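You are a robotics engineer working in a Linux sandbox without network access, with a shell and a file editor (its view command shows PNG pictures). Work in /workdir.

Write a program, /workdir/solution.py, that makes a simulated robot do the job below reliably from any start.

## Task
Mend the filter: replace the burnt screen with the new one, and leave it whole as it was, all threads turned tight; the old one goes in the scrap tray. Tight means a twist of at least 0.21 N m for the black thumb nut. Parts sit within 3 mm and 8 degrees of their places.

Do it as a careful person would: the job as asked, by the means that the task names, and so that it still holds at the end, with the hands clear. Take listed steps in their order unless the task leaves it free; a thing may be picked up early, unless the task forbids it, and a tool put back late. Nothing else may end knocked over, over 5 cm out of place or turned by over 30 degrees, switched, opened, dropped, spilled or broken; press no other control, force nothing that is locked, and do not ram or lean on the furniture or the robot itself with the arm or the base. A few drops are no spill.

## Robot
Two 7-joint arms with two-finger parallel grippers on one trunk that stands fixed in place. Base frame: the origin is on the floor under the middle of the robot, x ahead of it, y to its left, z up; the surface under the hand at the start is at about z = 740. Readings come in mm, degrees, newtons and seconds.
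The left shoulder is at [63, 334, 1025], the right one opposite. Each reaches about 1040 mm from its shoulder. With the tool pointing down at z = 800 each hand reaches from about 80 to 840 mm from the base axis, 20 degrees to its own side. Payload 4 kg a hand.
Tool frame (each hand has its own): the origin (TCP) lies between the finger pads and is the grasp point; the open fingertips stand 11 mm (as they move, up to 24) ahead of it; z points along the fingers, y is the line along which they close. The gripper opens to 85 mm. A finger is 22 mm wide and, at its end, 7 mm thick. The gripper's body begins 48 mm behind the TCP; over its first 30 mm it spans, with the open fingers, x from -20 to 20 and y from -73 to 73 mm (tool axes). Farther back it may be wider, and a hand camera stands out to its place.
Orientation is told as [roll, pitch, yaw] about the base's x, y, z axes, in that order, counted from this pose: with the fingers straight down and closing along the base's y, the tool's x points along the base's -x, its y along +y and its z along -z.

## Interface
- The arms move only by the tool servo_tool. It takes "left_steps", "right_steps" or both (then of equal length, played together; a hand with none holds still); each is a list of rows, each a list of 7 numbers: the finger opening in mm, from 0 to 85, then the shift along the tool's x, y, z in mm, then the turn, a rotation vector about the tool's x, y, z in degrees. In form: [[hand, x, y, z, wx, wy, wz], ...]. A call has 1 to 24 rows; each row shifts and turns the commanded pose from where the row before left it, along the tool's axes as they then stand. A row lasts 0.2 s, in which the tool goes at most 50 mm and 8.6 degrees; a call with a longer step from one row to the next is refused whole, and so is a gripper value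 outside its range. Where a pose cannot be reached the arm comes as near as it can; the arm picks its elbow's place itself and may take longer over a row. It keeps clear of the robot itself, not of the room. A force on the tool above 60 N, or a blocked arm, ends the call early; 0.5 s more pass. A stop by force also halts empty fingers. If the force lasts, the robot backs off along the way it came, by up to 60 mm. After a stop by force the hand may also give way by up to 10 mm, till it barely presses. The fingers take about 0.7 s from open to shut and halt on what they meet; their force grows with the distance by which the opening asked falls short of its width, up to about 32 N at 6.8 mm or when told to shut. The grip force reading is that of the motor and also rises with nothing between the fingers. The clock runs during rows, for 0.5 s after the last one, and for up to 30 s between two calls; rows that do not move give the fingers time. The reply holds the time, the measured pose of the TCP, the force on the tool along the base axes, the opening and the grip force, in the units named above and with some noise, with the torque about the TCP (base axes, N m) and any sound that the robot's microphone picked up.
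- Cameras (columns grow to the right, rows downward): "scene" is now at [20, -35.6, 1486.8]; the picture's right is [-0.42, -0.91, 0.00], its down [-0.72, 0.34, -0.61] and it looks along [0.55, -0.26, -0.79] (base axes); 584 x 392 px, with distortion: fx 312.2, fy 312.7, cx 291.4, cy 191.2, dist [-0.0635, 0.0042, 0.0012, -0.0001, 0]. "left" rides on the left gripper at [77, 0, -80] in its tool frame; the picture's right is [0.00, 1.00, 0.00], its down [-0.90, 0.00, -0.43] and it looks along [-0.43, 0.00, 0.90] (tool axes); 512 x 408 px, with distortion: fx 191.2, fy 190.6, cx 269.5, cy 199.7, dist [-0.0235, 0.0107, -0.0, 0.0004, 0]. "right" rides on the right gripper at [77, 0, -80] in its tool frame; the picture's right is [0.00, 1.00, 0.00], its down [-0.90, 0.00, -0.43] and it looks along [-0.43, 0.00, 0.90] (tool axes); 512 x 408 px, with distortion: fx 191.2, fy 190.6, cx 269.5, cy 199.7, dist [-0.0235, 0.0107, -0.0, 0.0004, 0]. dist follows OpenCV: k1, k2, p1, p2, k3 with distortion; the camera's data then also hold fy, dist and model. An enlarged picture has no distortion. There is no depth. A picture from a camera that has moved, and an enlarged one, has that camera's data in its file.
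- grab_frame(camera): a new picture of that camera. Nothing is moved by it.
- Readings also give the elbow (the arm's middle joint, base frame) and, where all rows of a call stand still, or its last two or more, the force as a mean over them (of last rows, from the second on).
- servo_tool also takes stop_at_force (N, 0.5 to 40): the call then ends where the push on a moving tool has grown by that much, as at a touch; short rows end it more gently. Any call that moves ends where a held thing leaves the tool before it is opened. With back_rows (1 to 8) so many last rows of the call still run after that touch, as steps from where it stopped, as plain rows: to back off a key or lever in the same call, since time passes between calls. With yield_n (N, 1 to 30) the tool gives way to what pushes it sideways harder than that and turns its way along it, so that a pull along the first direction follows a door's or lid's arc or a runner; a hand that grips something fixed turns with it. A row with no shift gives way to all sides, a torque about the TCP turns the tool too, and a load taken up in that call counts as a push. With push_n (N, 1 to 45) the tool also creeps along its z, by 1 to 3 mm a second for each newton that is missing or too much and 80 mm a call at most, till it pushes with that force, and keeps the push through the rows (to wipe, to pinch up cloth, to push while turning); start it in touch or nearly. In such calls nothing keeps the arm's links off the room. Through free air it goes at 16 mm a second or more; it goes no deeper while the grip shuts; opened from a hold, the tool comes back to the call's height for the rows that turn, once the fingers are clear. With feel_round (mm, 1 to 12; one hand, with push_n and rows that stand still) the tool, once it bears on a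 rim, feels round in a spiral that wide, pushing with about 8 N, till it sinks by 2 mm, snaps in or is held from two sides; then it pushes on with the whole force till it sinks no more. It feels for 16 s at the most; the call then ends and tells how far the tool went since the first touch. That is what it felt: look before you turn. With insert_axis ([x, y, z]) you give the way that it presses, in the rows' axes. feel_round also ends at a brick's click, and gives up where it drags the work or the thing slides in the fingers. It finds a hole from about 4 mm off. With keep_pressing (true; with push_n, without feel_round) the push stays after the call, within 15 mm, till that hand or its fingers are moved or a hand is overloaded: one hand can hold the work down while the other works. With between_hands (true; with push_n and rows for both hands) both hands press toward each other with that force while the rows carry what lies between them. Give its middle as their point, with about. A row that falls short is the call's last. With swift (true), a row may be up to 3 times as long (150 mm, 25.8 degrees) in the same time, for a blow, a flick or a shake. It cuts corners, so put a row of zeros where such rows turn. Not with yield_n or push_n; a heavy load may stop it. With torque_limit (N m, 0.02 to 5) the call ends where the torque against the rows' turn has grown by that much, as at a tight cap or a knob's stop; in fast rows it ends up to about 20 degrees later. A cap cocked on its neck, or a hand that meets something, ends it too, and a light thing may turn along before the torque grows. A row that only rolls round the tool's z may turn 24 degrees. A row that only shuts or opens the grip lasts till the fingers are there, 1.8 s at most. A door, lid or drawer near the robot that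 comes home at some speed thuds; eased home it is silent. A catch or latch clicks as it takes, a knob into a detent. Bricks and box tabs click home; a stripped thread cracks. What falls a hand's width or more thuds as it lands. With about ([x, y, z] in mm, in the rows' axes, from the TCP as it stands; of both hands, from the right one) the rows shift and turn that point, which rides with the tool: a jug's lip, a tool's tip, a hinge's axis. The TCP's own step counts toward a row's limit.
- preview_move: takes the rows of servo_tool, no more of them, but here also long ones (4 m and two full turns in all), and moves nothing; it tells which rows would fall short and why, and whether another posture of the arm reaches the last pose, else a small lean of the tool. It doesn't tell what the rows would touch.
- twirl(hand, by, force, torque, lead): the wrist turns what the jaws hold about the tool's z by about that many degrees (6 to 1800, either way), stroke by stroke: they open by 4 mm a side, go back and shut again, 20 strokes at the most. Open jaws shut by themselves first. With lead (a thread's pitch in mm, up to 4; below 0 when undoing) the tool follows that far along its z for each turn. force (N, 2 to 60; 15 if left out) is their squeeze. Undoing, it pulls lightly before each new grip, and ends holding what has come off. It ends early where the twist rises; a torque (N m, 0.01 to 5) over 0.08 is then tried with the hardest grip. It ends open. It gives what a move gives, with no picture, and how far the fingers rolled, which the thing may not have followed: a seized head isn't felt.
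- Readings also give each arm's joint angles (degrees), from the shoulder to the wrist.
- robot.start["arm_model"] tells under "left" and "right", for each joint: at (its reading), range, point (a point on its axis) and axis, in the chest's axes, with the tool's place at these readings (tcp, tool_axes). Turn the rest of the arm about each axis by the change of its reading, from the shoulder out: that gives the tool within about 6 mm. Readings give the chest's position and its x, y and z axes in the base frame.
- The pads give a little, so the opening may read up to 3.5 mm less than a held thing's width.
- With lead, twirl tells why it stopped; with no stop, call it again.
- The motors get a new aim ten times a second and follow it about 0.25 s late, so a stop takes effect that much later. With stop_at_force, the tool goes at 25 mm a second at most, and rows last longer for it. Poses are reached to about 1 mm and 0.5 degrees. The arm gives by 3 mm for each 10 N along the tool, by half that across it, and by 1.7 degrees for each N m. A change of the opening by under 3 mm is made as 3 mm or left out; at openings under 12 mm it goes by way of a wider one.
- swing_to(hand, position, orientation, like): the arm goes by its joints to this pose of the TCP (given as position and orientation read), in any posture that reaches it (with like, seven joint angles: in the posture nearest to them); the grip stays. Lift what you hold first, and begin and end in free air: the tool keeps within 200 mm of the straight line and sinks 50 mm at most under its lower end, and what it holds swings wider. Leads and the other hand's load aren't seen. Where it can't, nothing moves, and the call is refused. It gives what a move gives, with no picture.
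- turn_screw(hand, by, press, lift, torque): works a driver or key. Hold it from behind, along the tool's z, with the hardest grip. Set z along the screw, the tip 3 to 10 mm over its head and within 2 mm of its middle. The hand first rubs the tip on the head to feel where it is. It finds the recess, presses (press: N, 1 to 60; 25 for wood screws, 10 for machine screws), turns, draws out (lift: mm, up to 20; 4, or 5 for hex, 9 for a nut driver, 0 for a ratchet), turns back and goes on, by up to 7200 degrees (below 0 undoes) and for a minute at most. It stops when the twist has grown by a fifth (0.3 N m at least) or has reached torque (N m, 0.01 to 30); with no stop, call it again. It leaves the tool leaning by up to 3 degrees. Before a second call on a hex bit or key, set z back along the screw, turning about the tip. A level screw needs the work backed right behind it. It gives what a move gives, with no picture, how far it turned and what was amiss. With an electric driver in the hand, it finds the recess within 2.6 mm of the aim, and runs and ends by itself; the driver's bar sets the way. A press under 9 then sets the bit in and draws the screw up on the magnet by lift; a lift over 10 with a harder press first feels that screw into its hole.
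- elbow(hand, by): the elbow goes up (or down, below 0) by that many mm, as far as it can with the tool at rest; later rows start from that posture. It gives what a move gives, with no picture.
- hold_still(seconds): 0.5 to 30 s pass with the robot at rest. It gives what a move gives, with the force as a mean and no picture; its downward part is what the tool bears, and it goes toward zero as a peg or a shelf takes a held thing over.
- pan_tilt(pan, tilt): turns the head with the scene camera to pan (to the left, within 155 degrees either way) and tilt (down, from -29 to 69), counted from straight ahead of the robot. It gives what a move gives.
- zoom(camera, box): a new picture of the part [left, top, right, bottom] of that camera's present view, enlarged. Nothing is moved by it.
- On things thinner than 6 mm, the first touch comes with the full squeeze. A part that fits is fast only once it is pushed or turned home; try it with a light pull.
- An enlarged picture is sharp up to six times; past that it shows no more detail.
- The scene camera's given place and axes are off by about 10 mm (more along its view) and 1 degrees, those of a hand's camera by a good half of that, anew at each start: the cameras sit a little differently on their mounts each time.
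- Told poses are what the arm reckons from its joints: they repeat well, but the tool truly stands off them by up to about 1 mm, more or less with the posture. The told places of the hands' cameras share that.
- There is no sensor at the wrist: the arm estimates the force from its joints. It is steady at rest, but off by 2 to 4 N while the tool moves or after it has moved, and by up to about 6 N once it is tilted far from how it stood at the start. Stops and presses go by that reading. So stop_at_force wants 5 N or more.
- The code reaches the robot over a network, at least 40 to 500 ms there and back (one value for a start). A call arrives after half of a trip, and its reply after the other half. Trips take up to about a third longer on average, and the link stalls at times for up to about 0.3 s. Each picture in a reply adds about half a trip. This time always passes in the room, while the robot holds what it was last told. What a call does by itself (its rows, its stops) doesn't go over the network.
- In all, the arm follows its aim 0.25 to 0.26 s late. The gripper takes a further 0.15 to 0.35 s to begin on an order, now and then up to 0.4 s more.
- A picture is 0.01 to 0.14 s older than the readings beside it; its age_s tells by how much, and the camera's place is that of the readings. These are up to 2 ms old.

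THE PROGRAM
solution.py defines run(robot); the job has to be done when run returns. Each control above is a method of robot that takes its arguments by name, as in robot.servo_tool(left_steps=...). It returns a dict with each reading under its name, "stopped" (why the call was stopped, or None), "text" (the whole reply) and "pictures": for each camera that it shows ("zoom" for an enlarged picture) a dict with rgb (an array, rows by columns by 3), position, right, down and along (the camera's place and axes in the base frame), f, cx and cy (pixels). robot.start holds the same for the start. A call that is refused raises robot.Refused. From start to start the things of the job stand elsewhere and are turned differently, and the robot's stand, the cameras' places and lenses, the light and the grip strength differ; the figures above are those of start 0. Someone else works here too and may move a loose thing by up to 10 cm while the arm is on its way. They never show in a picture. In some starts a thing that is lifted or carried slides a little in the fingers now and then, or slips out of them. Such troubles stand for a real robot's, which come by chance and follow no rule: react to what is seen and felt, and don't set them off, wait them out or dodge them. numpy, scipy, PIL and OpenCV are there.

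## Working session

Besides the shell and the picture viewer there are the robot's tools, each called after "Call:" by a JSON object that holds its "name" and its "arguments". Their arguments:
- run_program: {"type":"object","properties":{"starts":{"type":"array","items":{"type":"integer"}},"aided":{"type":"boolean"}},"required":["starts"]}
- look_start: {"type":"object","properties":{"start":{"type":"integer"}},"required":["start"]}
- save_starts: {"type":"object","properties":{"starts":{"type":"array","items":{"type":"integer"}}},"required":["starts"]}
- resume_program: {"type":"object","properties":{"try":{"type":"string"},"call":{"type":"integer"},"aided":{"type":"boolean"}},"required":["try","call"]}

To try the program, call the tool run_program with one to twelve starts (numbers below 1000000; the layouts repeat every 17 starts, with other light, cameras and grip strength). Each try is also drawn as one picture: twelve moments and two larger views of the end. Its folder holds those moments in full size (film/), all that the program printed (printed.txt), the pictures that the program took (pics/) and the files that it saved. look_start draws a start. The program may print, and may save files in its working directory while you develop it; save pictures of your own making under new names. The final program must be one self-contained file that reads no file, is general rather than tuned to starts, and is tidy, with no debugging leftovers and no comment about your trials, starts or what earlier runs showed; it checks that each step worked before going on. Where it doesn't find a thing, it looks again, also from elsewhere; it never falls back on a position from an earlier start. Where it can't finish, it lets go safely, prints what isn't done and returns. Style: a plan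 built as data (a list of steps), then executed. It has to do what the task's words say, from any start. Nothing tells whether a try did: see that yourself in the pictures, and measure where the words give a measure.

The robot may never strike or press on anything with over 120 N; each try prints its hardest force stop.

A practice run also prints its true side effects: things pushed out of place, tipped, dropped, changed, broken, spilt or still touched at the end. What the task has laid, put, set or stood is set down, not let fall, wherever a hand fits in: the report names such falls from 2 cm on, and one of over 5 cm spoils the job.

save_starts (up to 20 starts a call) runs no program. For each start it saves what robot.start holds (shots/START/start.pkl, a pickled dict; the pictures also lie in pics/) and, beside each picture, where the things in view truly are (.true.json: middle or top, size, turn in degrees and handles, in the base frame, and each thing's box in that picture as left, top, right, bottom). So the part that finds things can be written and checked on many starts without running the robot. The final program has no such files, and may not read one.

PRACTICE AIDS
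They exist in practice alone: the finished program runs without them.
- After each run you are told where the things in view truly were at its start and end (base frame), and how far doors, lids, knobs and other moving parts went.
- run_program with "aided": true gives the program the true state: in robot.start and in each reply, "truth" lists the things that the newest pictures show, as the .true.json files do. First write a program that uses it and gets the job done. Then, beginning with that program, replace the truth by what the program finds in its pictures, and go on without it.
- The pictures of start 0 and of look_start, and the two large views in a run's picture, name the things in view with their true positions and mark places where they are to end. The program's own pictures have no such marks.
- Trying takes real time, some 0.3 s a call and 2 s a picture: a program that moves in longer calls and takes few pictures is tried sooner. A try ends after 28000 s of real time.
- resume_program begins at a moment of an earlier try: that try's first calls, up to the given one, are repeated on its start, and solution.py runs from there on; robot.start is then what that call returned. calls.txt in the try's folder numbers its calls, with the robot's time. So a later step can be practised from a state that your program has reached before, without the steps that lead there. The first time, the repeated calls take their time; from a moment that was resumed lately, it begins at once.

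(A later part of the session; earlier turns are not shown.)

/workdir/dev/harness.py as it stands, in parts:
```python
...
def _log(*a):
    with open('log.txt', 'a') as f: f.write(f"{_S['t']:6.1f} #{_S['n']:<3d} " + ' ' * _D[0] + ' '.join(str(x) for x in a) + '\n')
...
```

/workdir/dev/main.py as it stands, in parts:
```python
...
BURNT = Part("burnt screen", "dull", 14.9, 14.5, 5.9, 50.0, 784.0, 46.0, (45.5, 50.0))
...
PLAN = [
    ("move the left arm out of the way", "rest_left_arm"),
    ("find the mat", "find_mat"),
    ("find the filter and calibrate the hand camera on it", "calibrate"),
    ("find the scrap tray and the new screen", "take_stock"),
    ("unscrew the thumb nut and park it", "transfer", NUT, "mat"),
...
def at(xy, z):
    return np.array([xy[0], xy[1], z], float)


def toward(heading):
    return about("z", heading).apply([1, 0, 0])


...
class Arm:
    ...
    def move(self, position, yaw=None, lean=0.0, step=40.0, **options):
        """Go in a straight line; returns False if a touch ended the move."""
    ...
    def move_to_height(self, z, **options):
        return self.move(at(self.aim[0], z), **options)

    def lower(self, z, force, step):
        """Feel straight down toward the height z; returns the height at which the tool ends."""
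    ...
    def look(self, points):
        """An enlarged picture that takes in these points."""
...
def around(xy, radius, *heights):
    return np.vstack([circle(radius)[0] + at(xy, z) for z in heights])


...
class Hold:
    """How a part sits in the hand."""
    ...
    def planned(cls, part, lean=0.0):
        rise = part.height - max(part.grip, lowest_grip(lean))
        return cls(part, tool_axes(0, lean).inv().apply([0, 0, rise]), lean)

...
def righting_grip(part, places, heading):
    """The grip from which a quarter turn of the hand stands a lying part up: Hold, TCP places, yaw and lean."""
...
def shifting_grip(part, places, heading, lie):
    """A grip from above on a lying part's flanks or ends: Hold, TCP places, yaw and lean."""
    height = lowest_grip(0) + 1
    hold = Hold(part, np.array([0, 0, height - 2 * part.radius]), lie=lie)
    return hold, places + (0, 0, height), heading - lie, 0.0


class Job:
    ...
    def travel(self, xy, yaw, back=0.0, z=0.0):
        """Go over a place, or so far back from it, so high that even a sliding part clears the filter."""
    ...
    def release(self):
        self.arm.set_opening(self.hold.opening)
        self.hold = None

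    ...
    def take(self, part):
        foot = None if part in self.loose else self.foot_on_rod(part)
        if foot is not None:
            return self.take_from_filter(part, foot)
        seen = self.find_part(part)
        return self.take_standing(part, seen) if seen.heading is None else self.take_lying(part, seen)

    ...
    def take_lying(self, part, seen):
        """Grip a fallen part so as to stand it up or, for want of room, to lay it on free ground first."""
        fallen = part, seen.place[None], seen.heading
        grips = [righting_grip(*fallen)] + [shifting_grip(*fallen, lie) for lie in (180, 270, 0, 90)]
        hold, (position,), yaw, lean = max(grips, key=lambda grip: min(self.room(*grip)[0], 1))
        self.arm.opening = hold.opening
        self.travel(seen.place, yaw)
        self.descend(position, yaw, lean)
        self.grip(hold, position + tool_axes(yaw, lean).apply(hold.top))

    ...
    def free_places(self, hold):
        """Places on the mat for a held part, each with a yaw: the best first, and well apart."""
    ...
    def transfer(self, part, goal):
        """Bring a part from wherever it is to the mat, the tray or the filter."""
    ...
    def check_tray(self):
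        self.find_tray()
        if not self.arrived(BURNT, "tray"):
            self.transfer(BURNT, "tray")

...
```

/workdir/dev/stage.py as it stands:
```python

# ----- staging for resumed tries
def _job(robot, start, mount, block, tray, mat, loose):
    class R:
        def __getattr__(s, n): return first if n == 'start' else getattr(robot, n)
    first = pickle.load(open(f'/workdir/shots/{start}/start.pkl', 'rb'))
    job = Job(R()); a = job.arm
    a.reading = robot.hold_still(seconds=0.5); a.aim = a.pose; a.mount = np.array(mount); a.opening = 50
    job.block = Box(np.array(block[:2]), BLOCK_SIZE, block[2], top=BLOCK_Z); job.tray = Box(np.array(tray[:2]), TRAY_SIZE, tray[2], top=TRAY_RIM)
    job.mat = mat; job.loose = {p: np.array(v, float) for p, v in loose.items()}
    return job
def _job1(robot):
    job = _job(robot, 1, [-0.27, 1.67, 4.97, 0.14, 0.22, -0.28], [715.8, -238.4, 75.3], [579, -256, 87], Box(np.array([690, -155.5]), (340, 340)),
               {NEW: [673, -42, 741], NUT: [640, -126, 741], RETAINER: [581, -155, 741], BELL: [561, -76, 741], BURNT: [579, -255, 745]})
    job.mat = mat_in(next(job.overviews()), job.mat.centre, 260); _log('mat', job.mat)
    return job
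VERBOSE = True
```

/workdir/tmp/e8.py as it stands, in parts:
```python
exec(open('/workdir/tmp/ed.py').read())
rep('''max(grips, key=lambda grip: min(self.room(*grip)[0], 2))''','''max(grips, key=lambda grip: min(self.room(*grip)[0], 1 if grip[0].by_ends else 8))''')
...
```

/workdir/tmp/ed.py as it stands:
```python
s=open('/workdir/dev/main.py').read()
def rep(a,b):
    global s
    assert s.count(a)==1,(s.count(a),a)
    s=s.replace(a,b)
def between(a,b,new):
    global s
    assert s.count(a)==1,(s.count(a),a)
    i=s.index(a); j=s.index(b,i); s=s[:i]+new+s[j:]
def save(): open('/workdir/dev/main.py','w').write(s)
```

```bash
cd /workdir && cp dev/main.py dev/main_v2.py && cp dev/main.py solution.py && python - <<'EOF'
import ast,re,collections
s=open('/workdir/solution.py').read(); t=ast.parse(s)
words=collections.Counter(re.findall(r'[A-Za-z_]\w*',s))
names=set()
for n in ast.walk(t):
    if isinstance(n,(ast.FunctionDef,ast.ClassDef)): names.add(n.name)
    elif isinstance(n,ast.alias): names.add(n.asname or n.name)
    elif isinstance(n,ast.Name) and isinstance(n.ctx,ast.Store): names.add(n.id)
    elif isinstance(n,ast.Attribute) and isinstance(n.ctx,ast.Store): names.add(n.attr)
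print('once:',[n for n in names if words[n]<2])
for f in ast.walk(t):
    if isinstance(f,ast.FunctionDef):
        st={n.id for n in ast.walk(f) if isinstance(n,ast.Name) and isinstance(n.ctx,ast.Store)}|{a.arg for a in f.args.args}
        ld={n.id for n in ast.walk(f) if isinstance(n,ast.Name) and isinstance(n.ctx,ast.Load)}
        u=st-ld-{'_','self'}
        if u: print(f.name,u)
print(len(s.splitlines()), [w for w in ('open(','truth','pickle','start 0','trial','debug','TODO') if w in s])
EOF
grep -n "print(" solution.py; sed -n '/^class Hold/,/^class Job/p' solution.py; sed -n '/def check_tray/,$p' solution.py
```

```text
once: ['run']
1079 []
1077:            print(f"Stopped: {trouble}. Not done: {'; '.join(step[0] for step in PLAN[index:])}.")
1079:    print("The new screen is in, the thumb nut is tight, and the burnt screen is in the scrap tray.")
class Hold:
    """How a part sits in the hand."""
    part: Part
    top: np.ndarray  # the middle of its top, in the tool frame
    lean: float = 0.0  # of the tool when the part is upright
    lie: float = None  # if it is carried on its side: the heading of its axis, counted from the tool's yaw

    @classmethod
    def planned(cls, part, lean=0.0):
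        rise = part.height - max(part.grip, lowest_grip(lean))
        return cls(part, tool_axes(0, lean).inv().apply([0, 0, rise]), lean)

    @property
    def lying(self):
        return self.lie is not None

    @property
    def width(self):
        return self.part.height if self.lying and self.lie % 180 else 2 * self.part.radius

    @property
    def height(self):
        return 2 * self.part.radius if self.lying else self.part.height

    @property
    def opening(self):
        return min(self.width + 2 * FINGER_GAP, 85.0)

    @property
    def foot(self):
        """Where the part's foot end is, in the tool frame."""
        down = -toward(self.lie) / 2 if self.lying else np.array([0, 0, -1])
        return self.top + tool_axes(0, self.lean).inv().apply(self.part.height * down)

    def tool_place(self, foot, yaw):
        """Where the TCP is when the part rests on foot."""
        return foot + (0, 0, self.height) - tool_axes(yaw, self.lean).apply(self.top)


def righting_grip(part, places, heading):
    """The grip from which a quarter turn of the hand stands a lying part up: Hold, TCP places, yaw and lean."""
    yaw, upright = heading + 180, LYING_LEAN + 90
    inset = min(part.height - lowest_grip(upright) - 2, 14)
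    top = toward(heading) * part.height / 2 + (0, 0, part.radius)
    position = at(top - toward(heading) * inset, max(part.radius, lowest_grip(LYING_LEAN)))
    hold = Hold(part, tool_axes(yaw, LYING_LEAN).inv().apply(top - position), upright)
    return hold, places + position, yaw, LYING_LEAN


def shifting_grip(part, places, heading, lie):
    """A grip from above on a lying part's flanks or ends: Hold, TCP places, yaw and lean."""
    height = lowest_grip(0) + 1
    hold = Hold(part, np.array([0, 0, height - 2 * part.radius]), lie=lie)
    return hold, places + (0, 0, height), heading - lie, 0.0


class Job:
    def check_tray(self):
        self.find_tray()
        if not self.arrived(BURNT, "tray"):
            self.transfer(BURNT, "tray")

    def withdraw(self):
        self.travel(self.arm.aim[0], self.arm.yaw, z=1000)

    def let_go(self):
        """Set down anything that is held, on the mat if that can be done, and take the open hand up."""
        for put in (self.put_on_mat, self.put_below):
            with suppress(Trouble, self.robot.Refused):
                if self.hold:
                    put()
        self.hold = None
        with suppress(Trouble, self.robot.Refused):
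            self.arm.set_opening(min(self.arm.width + 2 * FINGER_GAP, 85.0))
            self.withdraw()


def run(robot):
    job = Job(robot)
    for index, (_, method, *arguments) in enumerate(PLAN):
        try:
            getattr(job, method)(*arguments)
        except (Trouble, robot.Refused) as trouble:
            job.let_go()
            print(f"Stopped: {trouble}. Not done: {'; '.join(step[0] for step in PLAN[index:])}.")
            return
    print("The new screen is in, the thumb nut is tight, and the burnt screen is in the scrap tray.")
```

```bash
cd /workdir && python - <<'EOF'
exec(open('/workdir/tmp/ed.py').read())
rep('''        grips = [righting_grip(*fallen)] + [shifting_grip(*fallen, lie) for lie in (180, 270, 0, 90)]
''','''        grips = [shifting_grip(*fallen, lie) for lie in (180, 270, 0, 90)]
        if part is not BURNT:  # scrap may stay on its side
            grips.insert(0, righting_grip(*fallen))
''')
save()
EOF
cat > dev/t3.py <<'EOF'
def _run(robot):
    job = Job(robot)
    for _, m, *args in PLAN[:7]:
        getattr(job, m)(*args)
    job.take(BURNT)
    a = job.arm
    foot, yaw = next(job.free_places(replace(Hold.planned(BURNT), lean=62.0)))
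    xy = foot[:2] + 20 * toward(yaw)[:2]
    job.travel(xy, yaw); a.move(at(xy, 960), yaw, 62); a.move(at(xy, 810)); a.lower(760, 6, 1.5); job.release(); a.move_to_height(900)
    job.loose[BURNT] = at(xy + 40 * toward(yaw + 180)[:2], 741)
    _log('#### toppled')
    job.transfer(BURNT, 'tray')
    job.check_tray()
    _S['truth'].clear(); job.arm.look(around(job.block.centre, 80, 780))
EOF
cat dev/main.py dev/harness.py dev/stage.py dev/t3.py > solution.py
```

```text
(no output)
```

Call:
{"name": "run_program", "arguments": {"starts": [36,48], "aided": true}}

```text
start 36: the program ran to its end; ended at 707 s after 267 calls; force stops 0; side effects: gf screen is still touched; picture: runs/025_start36/film.png
truly, at the start (base frame, mm): glue filter base middle [473.0, -80.0, 804.0], turned -100.0 degrees; new screen middle [608.0, -38.0, 766.0], turned -98.0 degrees; filter bell middle [473.0, -80.0, 815.0], turned -100.0 degrees; black thumb nut middle [473.0, -80.0, 862.0], turned -100.0 degrees; scrap tray top [513.0, -237.0, 745.0], turned -76.0 degrees; tub middle [490.0, 170.0, 765.0], turned -90.0 degrees; yellow port cap middle [435.0, -375.0, 749.0], turned -90.0 degrees; yellow port cap middle [490.0, -375.0, 749.0], turned -90.0 degrees; yellow port cap middle [435.0, -430.0, 749.0], turned -90.0 degrees; yellow port cap middle [490.0, -430.0, 749.0], turned -90.0 degrees; scrap tray middle [513.0, -237.0, 756.0], turned -76.0 degrees; glue manifold middle [615.0, -405.0, 763.0], turned 180.0 degrees; test record slip middle [425.0, 440.0, 881.0], its own corners [[375.0, 474.0, 880.0], [375.0, 406.0, 881.0], [475.0, 406.0, 880.0], [475.0, 474.0, 880.0]], 100% lying open; rubber stamp middle [540.0, 455.0, 918.0], turned -90.0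 degrees; towel middle [706.0, 153.0, 758.0], its own corners [[689.0, 156.0, 741.0], [680.0, 84.0, 743.0], [658.0, 94.0, 749.0], [726.0, 267.0, 741.0]], 24% lying open
truly, at the end (base frame, mm): glue filter base middle [473.0, -80.0, 804.0], turned -100.0 degrees; new screen middle [513.0, -237.0, 799.0], turned -93.0 degrees; screen retainer middle [680.0, -116.0, 746.0], turned -116.0 degrees; filter bell middle [640.0, -216.0, 778.0], turned -117.0 degrees; black thumb nut middle [597.0, -124.0, 750.0], turned 150.0 degrees; burnt screen middle [513.0, -237.0, 759.0], turned 135.0 degrees; scrap tray top [513.0, -237.0, 745.0], turned -76.0 degrees; scrap tray middle [513.0, -237.0, 756.0], turned -76.0 degrees; yellow port cap middle [490.0, -375.0, 749.0], turned -90.0 degrees; yellow port cap middle [435.0, -375.0, 749.0], turned -90.0 degrees; yellow port cap middle [490.0, -430.0, 749.0], turned -90.0 degrees; glue manifold middle [615.0, -405.0, 763.0], turned 180.0 degrees; yellow port cap middle [435.0, -430.0, 749.0], turned -90.0 degrees; test record slip middle [425.0, 440.0, 881.0], its own corners [[375.0, 474.0, 880.0], [375.0, 406.0, 881.0], [475.0, 406.0, 880.0], [475.0, 474.0, 880.0]], 100% lying open; rubber stamp middle [540.0, 455.0, 918.0], turned -90.0 degrees; test record slip middle [429.0, 512.0, 881.0], its own corners [[379.0, 546.0, 880.0], [379.0, 478.0, 880.0], [479.0, 478.0, 880.0], [479.0, 546.0, 880.0]], 100% lying open
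truly, parts that move: bronze bush slides from 0 (shut) to 10 (open) mm: 0 at the start, 0 to 0 on the way, 0 at the end
Traceback (most recent call last):
  File "solution.py", line 1154, in run
    try: _run(_Proxy(robot))
         ~~~~^^^^^^^^^^^^^^^
  File "solution.py", line 1186, in _run
    job.transfer(BURNT, 'tray')
    ~~~~~~~~~~~~^^^^^^^^^^^^^^^
  File "solution.py", line 1108, in w
    try: r = fn(*a, **k)
             ~~^^^^^^^^^
  File "solution.py", line 1017, in transfer
    raise Trouble(f"the {part.name} could not be brought to the {goal}")
<run_path>.Trouble: the burnt screen could not be brought to the tray

start 48: the program ran to its end; ended at 742 s after 269 calls; force stops 0; side effects: gf screen is still touched; picture: runs/025_start48/film.png
truly, at the start (base frame, mm): glue filter base middle [627.0, -260.0, 804.0], turned -114.0 degrees; new screen middle [499.0, -75.0, 766.0], turned -85.0 degrees; filter bell middle [627.0, -260.0, 815.0], turned -114.0 degrees; black thumb nut middle [627.0, -260.0, 862.0], turned -114.0 degrees; scrap tray top [457.0, -253.0, 745.0], turned -114.0 degrees; yellow port cap middle [385.0, -425.0, 749.0], turned -90.0 degrees; yellow port cap middle [440.0, -425.0, 749.0], turned -90.0 degrees; towel middle [656.0, 104.0, 758.0], its own corners [[639.0, 106.0, 741.0], [630.0, 34.0, 743.0], [608.0, 44.0, 749.0], [676.0, 218.0, 741.0]], 24% lying open; scrap tray middle [457.0, -253.0, 756.0], turned -114.0 degrees; yellow port cap middle [385.0, -480.0, 749.0], turned -90.0 degrees; tub middle [440.0, 120.0, 765.0], turned -90.0 degrees; yellow port cap middle [440.0, -480.0, 749.0], turned -90.0 degrees; glue manifold middle [565.0, -455.0, 763.0], turned 180.0 degrees
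truly, at the end (base frame, mm): glue filter base middle [627.0, -260.0, 804.0], turned -114.0 degrees; new screen middle [457.0, -252.0, 799.0], turned -88.0 degrees; screen retainer middle [421.0, -116.0, 746.0], turned -76.0 degrees; filter bell middle [671.0, -116.0, 778.0], turned -106.0 degrees; black thumb nut middle [562.0, -154.0, 750.0], turned 77.0 degrees; burnt screen middle [455.0, -254.0, 759.0], turned -135.0 degrees; scrap tray top [458.0, -253.0, 745.0], turned -114.0 degrees; scrap tray middle [458.0, -253.0, 756.0], turned -114.0 degrees; yellow port cap middle [440.0, -425.0, 749.0], turned -90.0 degrees; yellow port cap middle [385.0, -425.0, 749.0], turned -90.0 degrees; glue manifold middle [565.0, -455.0, 763.0], turned 180.0 degrees; yellow port cap middle [440.0, -480.0, 749.0], turned -90.0 degrees; yellow port cap middle [385.0, -480.0, 749.0], turned -90.0 degrees; rubber stamp middle [490.0, 405.0, 918.0], turned -90.0 degrees; test record slip middle [375.0, 390.0, 881.0], its own corners [[325.0, 424.0, 880.0], [325.0, 356.0, 881.0], [425.0, 356.0, 880.0], [425.0, 424.0, 880.0]], 100% lying open; test record slip middle [379.0, 462.0, 881.0], its own corners [[329.0, 496.0, 880.0], [329.0, 428.0, 880.0], [429.0, 428.0, 880.0], [429.0, 496.0, 880.0]], 100% lying open
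truly, parts that move: bronze bush slides from 0 (shut) to 10 (open) mm: 0 at the start, 0 to 0 on the way, 0 at the end; press ram slides from 0 (shut) to 26 (open) mm: 0 at the start, 0 to 0 on the way, 0 at the end
Traceback (most recent call last):
  File "solution.py", line 1154, in run
    try: _run(_Proxy(robot))
         ~~~~^^^^^^^^^^^^^^^
  File "solution.py", line 1186, in _run
    job.transfer(BURNT, 'tray')
    ~~~~~~~~~~~~^^^^^^^^^^^^^^^
  File "solution.py", line 1108, in w
    try: r = fn(*a, **k)
             ~~^^^^^^^^^
  File "solution.py", line 1017, in transfer
    raise Trouble(f"the {part.name} could not be brought to the {goal}")
<run_path>.Trouble: the burnt screen could not be brought to the tray
```

```bash
cd /workdir; wc -l dev/main.py; sed -n 1,420p dev/main.py
```

```text
1081 dev/main.py
"""Replace the burnt screen of the glue filter, with the right arm and its hand camera.

The filter is a stack on a threaded rod: screen, brass retainer, red bell, black thumb nut.
The parts above the screen are parked on the mat, the screens are swapped, and the stack is
built up again. Lengths are in mm in the base frame and angles in degrees.
"""
from contextlib import suppress
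from dataclasses import dataclass, replace
from itertools import chain

import cv2
import numpy as np
from scipy.optimize import least_squares
from scipy.spatial.transform import Rotation

# The bench and the things on it.
MAT_Z = 741.0
BLOCK_Z, BLOCK_SIZE = 778.0, (102.0, 66.4)
PORT_SPAN = 140.0  # the block's length with its two ports
ROD_TOP, ROD_TIP = 867.0, 3.0  # the height and the radius of the rod's end face
TRAY_FLOOR, TRAY_RIM, TRAY_SIZE = 745.0, 771.0, (110.0, 90.0)
CLUTTER_TOP = 795.0  # what lies beside the mat is lower than this
THREAD_START, PITCH = 860.0, 1.25  # the nut's foot rests at this height before it is turned
TWIST = 0.32  # N m, with a margin over the 0.21 N m that counts as tight

# The arm.
CAMERA = np.array([77.0, 0.0, -80.0])  # in the tool frame
FINGERTIPS = 24.0  # ahead of the TCP
FINGER_GAP = 8.5  # between each open finger and the part
WRIST = 310.0  # behind the TCP
REACH = 724.0  # from the shoulder to the wrist
STAND_OFF = 45.0  # the hand stays this far back from a place to see it past what it holds
LYING_LEAN = -22.0  # of the hand as it grips a lying part
FOOT_HINT = 8.0  # a lying part's place is noted this far from its middle toward its foot
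OVERTRAVEL = 10.0  # the hand feels this far past the height at which it expects a touch
LEFT_REST = (400.0, 330.0, 1130.0)


@dataclass(frozen=True)
class Part:
    """A round part with a bore, standing upright."""
    name: str
    colour: str
    radius: float
    face: float  # radius of its flat top
    mouth: float  # radius of the bore's mouth in that top
    height: float
    seat: float  # height of its foot in the whole filter
    grip: float  # height of the TCP over its foot
    rims: tuple = ()  # how far under its top its wall shows edges


NUT = Part("thumb nut", "dull", 14.75, 14.1, 4.25, 18.0, 853.0, 26.5)
BELL = Part("bell", "red", 23.3, 22.6, 4.5, 75.0, 778.0, 58.0, (75.0,))
RETAINER = Part("screen retainer", "brass", 16.3, 15.5, 5.9, 11.0, 834.0, 25.5)
BURNT = Part("burnt screen", "dull", 14.9, 14.5, 5.9, 50.0, 784.0, 46.0, (45.5, 50.0))
NEW = replace(BURNT, name="new screen")

# Each step: what it achieves, the method of Job that does it, and that method's arguments.
PLAN = [
    ("move the left arm out of the way", "rest_left_arm"),
    ("find the mat", "find_mat"),
    ("find the filter and calibrate the hand camera on it", "calibrate"),
    ("find the scrap tray and the new screen", "take_stock"),
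    ("unscrew the thumb nut and park it", "transfer", NUT, "mat"),
    ("lift off the bell and park it", "transfer", BELL, "mat"),
    ("lift off the screen retainer and park it", "transfer", RETAINER, "mat"),
    ("put the burnt screen in the scrap tray", "transfer", BURNT, "tray"),
    ("fit the new screen", "transfer", NEW, "filter"),
    ("refit the screen retainer", "transfer", RETAINER, "filter"),
    ("refit the bell", "transfer", BELL, "filter"),
    ("start the thumb nut on its thread", "transfer", NUT, "filter"),
    ("turn the thumb nut tight", "tighten"),
    ("see that the burnt screen is still in the scrap tray", "check_tray"),
    ("take the hand clear", "withdraw"),
]


class Trouble(Exception):
    """A step cannot go on."""


class Setback(Trouble):
    """A try went wrong in a way that a new try can mend."""


# ---------------------------------------------------------------------------- geometry

def about(axis, degrees):
    return Rotation.from_euler(axis, degrees, degrees=True)


def tool_axes(yaw, lean=0.0):
    """Fingers down, turned by yaw and leaning about the line along which they close."""
    return about("z", yaw) * about("y", 180 + lean)


def wrap(degrees):
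    return (degrees + 180) % 360 - 180


def at(xy, z):
    return np.array([xy[0], xy[1], z], float)


def toward(heading):
    return about("z", heading).apply([1, 0, 0])


def circle(radius, z=0.0, start=0.0, end=360.0):
    """An outline, as an array of points and one of tangents, along an arc."""
    count = int((end - start) / 10)
    angle = np.radians(start + (end - start) * (np.arange(count) + 0.5) / count)
    x, y = np.cos(angle), np.sin(angle)
    return np.array([np.c_[radius * x, radius * y, np.full(count, z)], np.c_[-y, x, 0 * x]])


def rectangle(length, width):
    along, one = np.linspace(-0.9, 0.9, 16), np.ones(16)
    x, y = np.r_[along, one, along, -one], np.r_[-one, along, one, along]
    tangents = np.repeat(np.eye(3)[[0, 1, 0, 1]], 16, axis=0)
    return np.array([np.c_[x * length / 2, y * width / 2, 0 * x], tangents])


def flank(radius, angle, length):
    """A line along the wall of a cylinder that stands about the origin."""
    points = np.c_[np.full(16, radius), np.zeros(16), np.linspace(-0.45, 0.45, 16) * length]
    return placed([points, np.tile([0, 0, 1], (16, 1))], 0, about("z", angle))


def placed(outline, origin, turn):
    return np.array([turn.apply(outline[0]) + origin, turn.apply(outline[1])])


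def edges(part, top, eye, tilt=Rotation.identity()):
    """The edges of a part that show from eye, given the middle of its top."""
    outline = np.hstack([circle(part.mouth), circle(part.face, 0, -70, 70), circle(part.radius, -0.6, 110, 250),
                         *(circle(part.radius, -depth, -50, 50) for depth in part.rims)])
    x, y, _ = tilt.inv().apply(eye - top)
    return placed(outline, top, tilt * about("z", np.degrees(np.arctan2(y, x))))


def lying_edges(part, middle, heading, eye):
    """The edges of a part on its side that show from eye, given the heading of its axis."""
    tilt = about("z", heading) * about("y", 90)
    x, y, _ = tilt.inv().apply(eye - middle)
    graze = np.degrees(np.arccos(part.radius / np.hypot(x, y)))
    outline = np.hstack([line for side in (-1, 1) for line in (
        flank(part.radius, side * graze, part.height), circle(part.radius, side * part.height / 2, -60, 60))])
    return placed(outline, middle, tilt * about("z", np.degrees(np.arctan2(y, x))))


@dataclass
class Box:
    """The ground that a thing covers: a rectangle, grown by a radius, up to a height."""
    centre: np.ndarray
    size: tuple = (0.0, 0.0)
    turn: float = 0.0
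    radius: float = 0.0
    top: float = MAT_Z

    def gap(self, xy):
        """The distance of points from its border, below 0 inside."""
        local = (xy[..., :2] - self.centre) @ about("z", self.turn).as_matrix()[:2, :2]
        out = abs(local) - np.array(self.size) / 2
        return np.linalg.norm(np.maximum(out, 0), axis=-1) + np.minimum(out.max(-1), 0) - self.radius


def grid(centre, count, grain):
    steps = np.arange(-count, count + 1) * grain
    return np.stack(np.meshgrid(steps, steps), -1) + centre[:2]


# ---------------------------------------------------------------------------- pictures

class View:
    """A picture and its camera, whose told pose is corrected by a mount error."""

    def __init__(self, picture, mount=np.zeros(6), shift=0.0):
        self.rgb = cv2.GaussianBlur(picture["rgb"].astype(np.float32), (0, 0), 0.8)
        self.told_axes = np.column_stack([picture["right"], picture["down"], picture["along"]])
        self.told_eye = np.array(picture["position"], float) + shift
        self.focal = np.array([picture["f"], picture.get("fy", picture["f"])])
        self.middle = np.array([picture["cx"], picture["cy"]])
        self.distortion = picture.get("dist", np.zeros(5))
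        self.remount(mount)

    def remount(self, mount):
        self.axes = self.told_axes @ Rotation.from_rotvec(mount[3:6], degrees=True).as_matrix()
        self.eye = self.told_eye + self.told_axes @ mount[:3]
        return self

    def project(self, points):
        x, y, depth = np.moveaxis((points - self.eye) @ self.axes, -1, 0)
        x, y = x / np.maximum(depth, 1), y / np.maximum(depth, 1)
        k1, k2, p1, p2 = self.distortion[:4]
        r2 = np.minimum(x * x + y * y, 4)
        bulge = 1 + k1 * r2 + k2 * r2 * r2
        return self.middle + self.focal * np.stack(
            [x * bulge + 2 * p1 * x * y + p2 * (r2 + 2 * x * x),
             y * bulge + 2 * p2 * x * y + p1 * (r2 + 2 * y * y)], -1)

    def sample(self, pixels):
        """The colours at these pixels, NaN outside the picture."""
        return cv2.remap(self.rgb, pixels.astype(np.float32), None, cv2.INTER_LINEAR,
                         borderMode=cv2.BORDER_CONSTANT, borderValue=(np.nan,) * 3)

    def plan(self, xy, z):
        """The picture as it lies on a level grid."""
        return np.nan_to_num(self.sample(self.project(np.dstack([xy, np.full(xy.shape[:2], z)]))))

    def trace(self, outline, reach):
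        """The edges within reach of an outline: pixels, normals in mm per pixel, and weights."""
        points, tangents = outline
        pixels = self.project(points)
        along = self.project(points + 0.1 * tangents) - pixels
        along /= np.linalg.norm(along, axis=1, keepdims=True) + 1e-9
        across = along[:, ::-1] * (1, -1)
        scale = self.focal[0] / ((points - self.eye) @ self.axes[:, 2])
        width = max(reach * np.median(scale), 2.5)
        steps = np.arange(-np.ceil(2 * width) - 2, np.ceil(2 * width) + 3) / 2
        line = pixels[:, None] + steps[:, None] * across[:, None]
        profile = np.mean([self.sample(line + k * along[:, None]) for k in (-3, -1.5, 0, 1.5, 3)], 0)
        slope = np.linalg.norm(profile[:, 2:] - profile[:, :-2], axis=2)
        inside, slope = np.isfinite(slope).all(1), np.nan_to_num(slope)
        left, mid, right, steps = slope[:, :-2], slope[:, 1:-1], slope[:, 2:], steps[2:-2]
        peaks = mid * (mid >= left) * (mid > right)
        best = np.arange(len(points)), (peaks * np.exp(-0.5 * (steps / width) ** 2)).argmax(1)
        between = (left - right)[best] / np.minimum((left - 2 * mid + right)[best], -1e-6)
        offset = steps[best[1]] + 0.25 * np.clip(between, -1, 1)
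        weights = inside * np.clip((peaks[best] - 2) / 6, 0, 1)
        return pixels + offset[:, None] * across, across / scale[:, None], weights


def coloured(rgb, colour):
    """Where a picture shows a colour."""
    hue, saturation, value = cv2.split(cv2.cvtColor(rgb / np.float32(255), cv2.COLOR_RGB2HSV))
    green = (hue > 90) & (hue < 180) & (saturation > 0.15)
    glare = ~green & (saturation < 0.3) & (value > 0.6)
    masks = {
        "green": green,
        "orange": (hue > 8) & (hue < 65) & (saturation > 0.2),
        "red": glare | ((abs(wrap(hue)) < 14) & (saturation > 0.2)),
        "brass": glare | ((hue > 30) & (hue < 80) & (saturation > 0.15)),
        "dull": ~green & (saturation < 0.42),
        "filter": ~green & ((saturation < 0.45) | (abs(hue - 27) > 13)),
    }
    return (masks[colour] & (value > 0)).astype(np.float32)


@dataclass
class Shape:
    """A level outline round a face of one colour, and the heights and turns that it may have."""
    outline: np.ndarray
    colour: str
    heights: tuple
    turns: tuple = (0.0,)


BLOCK = Shape(rectangle(*BLOCK_SIZE), "filter", (BLOCK_Z,), tuple(range(0, 180, 4)))
TRAY = Shape(rectangle(*TRAY_SIZE), "orange", (TRAY_RIM - 3,), tuple(range(0, 180, 4)))


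def top_of(part, feet):
    outline = np.hstack([circle(part.mouth), circle(part.radius - 0.3)])
    return Shape(outline, part.colour, tuple(foot + part.height for foot in feet))


def side_of(part, floor):
    outline = rectangle(part.height, 2 * part.radius)
    return Shape(outline, part.colour, (floor + part.radius,), tuple(range(0, 180, 6)))


def search(view, shape, centre, span, grain, allowed=None):
    """The best match of a shape within span of centre: score (0 to 1), place and turn."""
    radii = np.linalg.norm(shape.outline[0], axis=1)
    count, border = int(span / grain), int(radii.max() / grain) + 2
    places = grid(centre, count, grain)
    mask = 1.0 if allowed is None else allowed(places)

    def mean_at(image, points, weights):
        corners = np.rint(points[:, :2] / grain).astype(int) + border
        return sum(weight * image[j:j + len(places), i:i + len(places)]
                   for (i, j), weight in zip(corners, weights)) / len(points)

    best = (0.0, at(centre, shape.heights[0]), 0.0)
    for z in shape.heights:
        plan = cv2.GaussianBlur(view.plan(grid(centre, count + border, grain), z), (0, 0), 1.0)
        slope = (cv2.Sobel(plan, -1, 1, 0) + 1j * cv2.Sobel(plan, -1, 0, 1)) / 8
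        direction = (slope ** 2).sum(2) / ((abs(slope) ** 2).sum(2) + 12)
        face = coloured(plan, shape.colour)
        for turn in shape.turns:
            points, tangents = placed(shape.outline, 0, about("z", turn))
            weights = -((tangents[:, 0] - 1j * tangents[:, 1]) ** 2).astype(np.complex64)
            inner = 0.82 * points[radii > 10][::2]
            score = mask * mean_at(direction, points, weights).real * mean_at(face, inner, [1] * len(inner))
            peak = np.unravel_index(score.argmax(), score.shape)
            if score[peak] > best[0]:
                best = (score[peak], at(places[peak], z), turn)
    return best


def fit(model, guess, spread, reaches):
    """Fit parameters so that the model's outlines lie on edges of its views.

    model maps parameters to (view, outline) pairs; spread is how far they may be from the
    guess. Returns the parameters and the share of the outlines that found an edge.
    """
    guess, spread = np.array(guess, float), np.array(spread, float)
    values = guess
    for reach in reaches:
        traces = [view.trace(outline, reach) for view, outline in model(values)]
        weights = np.concatenate([trace[2] for trace in traces])
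        noise = max(reach / 4, 0.15)

        def misses(values):
            return np.concatenate([((view.project(outline[0]) - pixels) * normals).sum(1)
                                   for (view, outline), (pixels, normals, _) in zip(model(values), traces)])

        for _ in range(5):
            miss = misses(values)
            slopes = np.array([(misses(values + 1e-3 * step) - miss) * 1e3 for step in np.diag(spread)])
            trusted = slopes * weights / (1 + (miss / noise) ** 2) / (3 * noise) ** 2
            values = values - spread * np.linalg.solve(trusted @ slopes.T + np.eye(len(guess)),
                                                       trusted @ miss + (values - guess) / spread)
    return values, np.mean(weights * (abs(misses(values)) < 0.5))


@dataclass
class Sighting:
    """A loose part in a picture."""
    view: View
    place: np.ndarray  # on the floor under its middle
    heading: float = None  # of its axis, if it lies on its side


def standing_in(view, part, place):
    score, top, _ = search(view, top_of(part, [place[2]]), place, 35, 0.5)
    top, share = fit(lambda p: [(view, edges(part, p, view.eye))], top, [2, 2, 6], (1.5, 1, 0.6))
    found = min(score, share) > 0.45 and abs(top[2] - part.height - place[2]) < 8
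    return Sighting(view, at(top, place[2])) if found else None


def lying_in(view, part, place):
    if part.height < part.radius:
        return None
    score, middle, turn = search(view, side_of(part, place[2]), place, 35, 1.0)
    pose, share = fit(lambda p: [(view, lying_edges(part, at(p, middle[2]), p[2], view.eye))],
                      [*middle[:2], turn], [3, 3, 5], (2, 1.5, 1))
    return Sighting(view, at(pose, place[2]), pose[2]) if score > 0.52 and share > 0.62 else None


def mat_in(view, centre, span):
    """The largest green patch of the bench, if it is large enough to be the mat."""
    places = grid(centre, int(span / 3), 3.0)
    green = cv2.morphologyEx(coloured(view.plan(places, MAT_Z), "green"), cv2.MORPH_OPEN, np.ones((3, 3)))
    count, labels, stats, _ = cv2.connectedComponentsWithStats(green.astype(np.uint8))
    if count < 2 or stats[1:, cv2.CC_STAT_AREA].max() * 9 < 180 ** 2:
        return None
    patch = places[labels == 1 + stats[1:, cv2.CC_STAT_AREA].argmax()]
    low, high = patch.min(0), patch.max(0)
    return Box((low + high) / 2, tuple(high - low))


# ---------------------------------------------------------------------------- the arm

class Arm:
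    """Moves one arm to poses in the base frame and takes pictures with its camera."""

    def __init__(self, robot, side):
        self.robot, self.side, self.reading = robot, side, robot.start
        joint = robot.start["arm_model"][side]["point"][1]
        self.shoulder = robot.start["chest position"] + joint @ np.array(robot.start["chest axes"])
        self.aim = self.pose
        self.opening = 85.0
        self.mount = np.zeros(6)
        self.shifts = []  # of the camera's place as the tool's pose gives it from its told place
        self.first = self.pose, View(robot.start["pictures"][side])

    @property
    def pose(self):
        turn = about("xyz", self.reading[f"{self.side}_orientation"])
        return np.array(self.reading[f"{self.side}_position"], float), turn * tool_axes(0)

    @property
    def width(self):
        return self.reading[f"{self.side}_width"]

    @property
    def yaw(self):
        x, y, _ = self.aim[1].apply([0, 1, 0])
        return np.degrees(np.arctan2(-x, y))

    @property
    def leaning(self):
        return self.aim[1].apply([0, 0, 1])[2] > -np.cos(np.radians(10))

    def easy_yaw(self, xy):
        """The yaw at which the last joint is in the middle of its range over xy."""
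        x, y = (xy[..., :2] - self.shoulder[:2]).T
        return 180 + np.degrees(np.arctan2(y, x))

    def overreach(self, positions, axes):
        """The level shift by which each position lies beyond the arm's reach."""
        wrist = positions - axes.apply([0, 0, WRIST]) - self.shoulder
        level = wrist * (1, 1, 0)
        share = np.sqrt(REACH ** 2 - wrist[..., 2:] ** 2) / np.linalg.norm(level, axis=-1, keepdims=True)
        return level * np.maximum(1 - share, 0)

    def strain(self, positions, yaw, lean):
        """How far each pose lies outside those that the arm takes with ease and with its elbow up."""
        axes, turn = tool_axes(yaw, lean), wrap(yaw - self.easy_yaw(positions))
        hand, wrist = (np.linalg.norm((points - self.shoulder)[:, :2], axis=1)
                       for points in (positions, positions - axes.apply([0, 0, WRIST])))
        rightward = WRIST * np.sin(np.radians(lean)) * np.sin(np.radians(turn))
        excess = [np.linalg.norm(self.overreach(positions, axes), axis=1),
                  abs(turn) - 120, 8 * lean - hand,  # the last joint nears its stop
                  rightward - 10, 6 * lean - wrist]  # the elbow swings out to the side
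        return np.maximum(excess, 0).sum(0)
```

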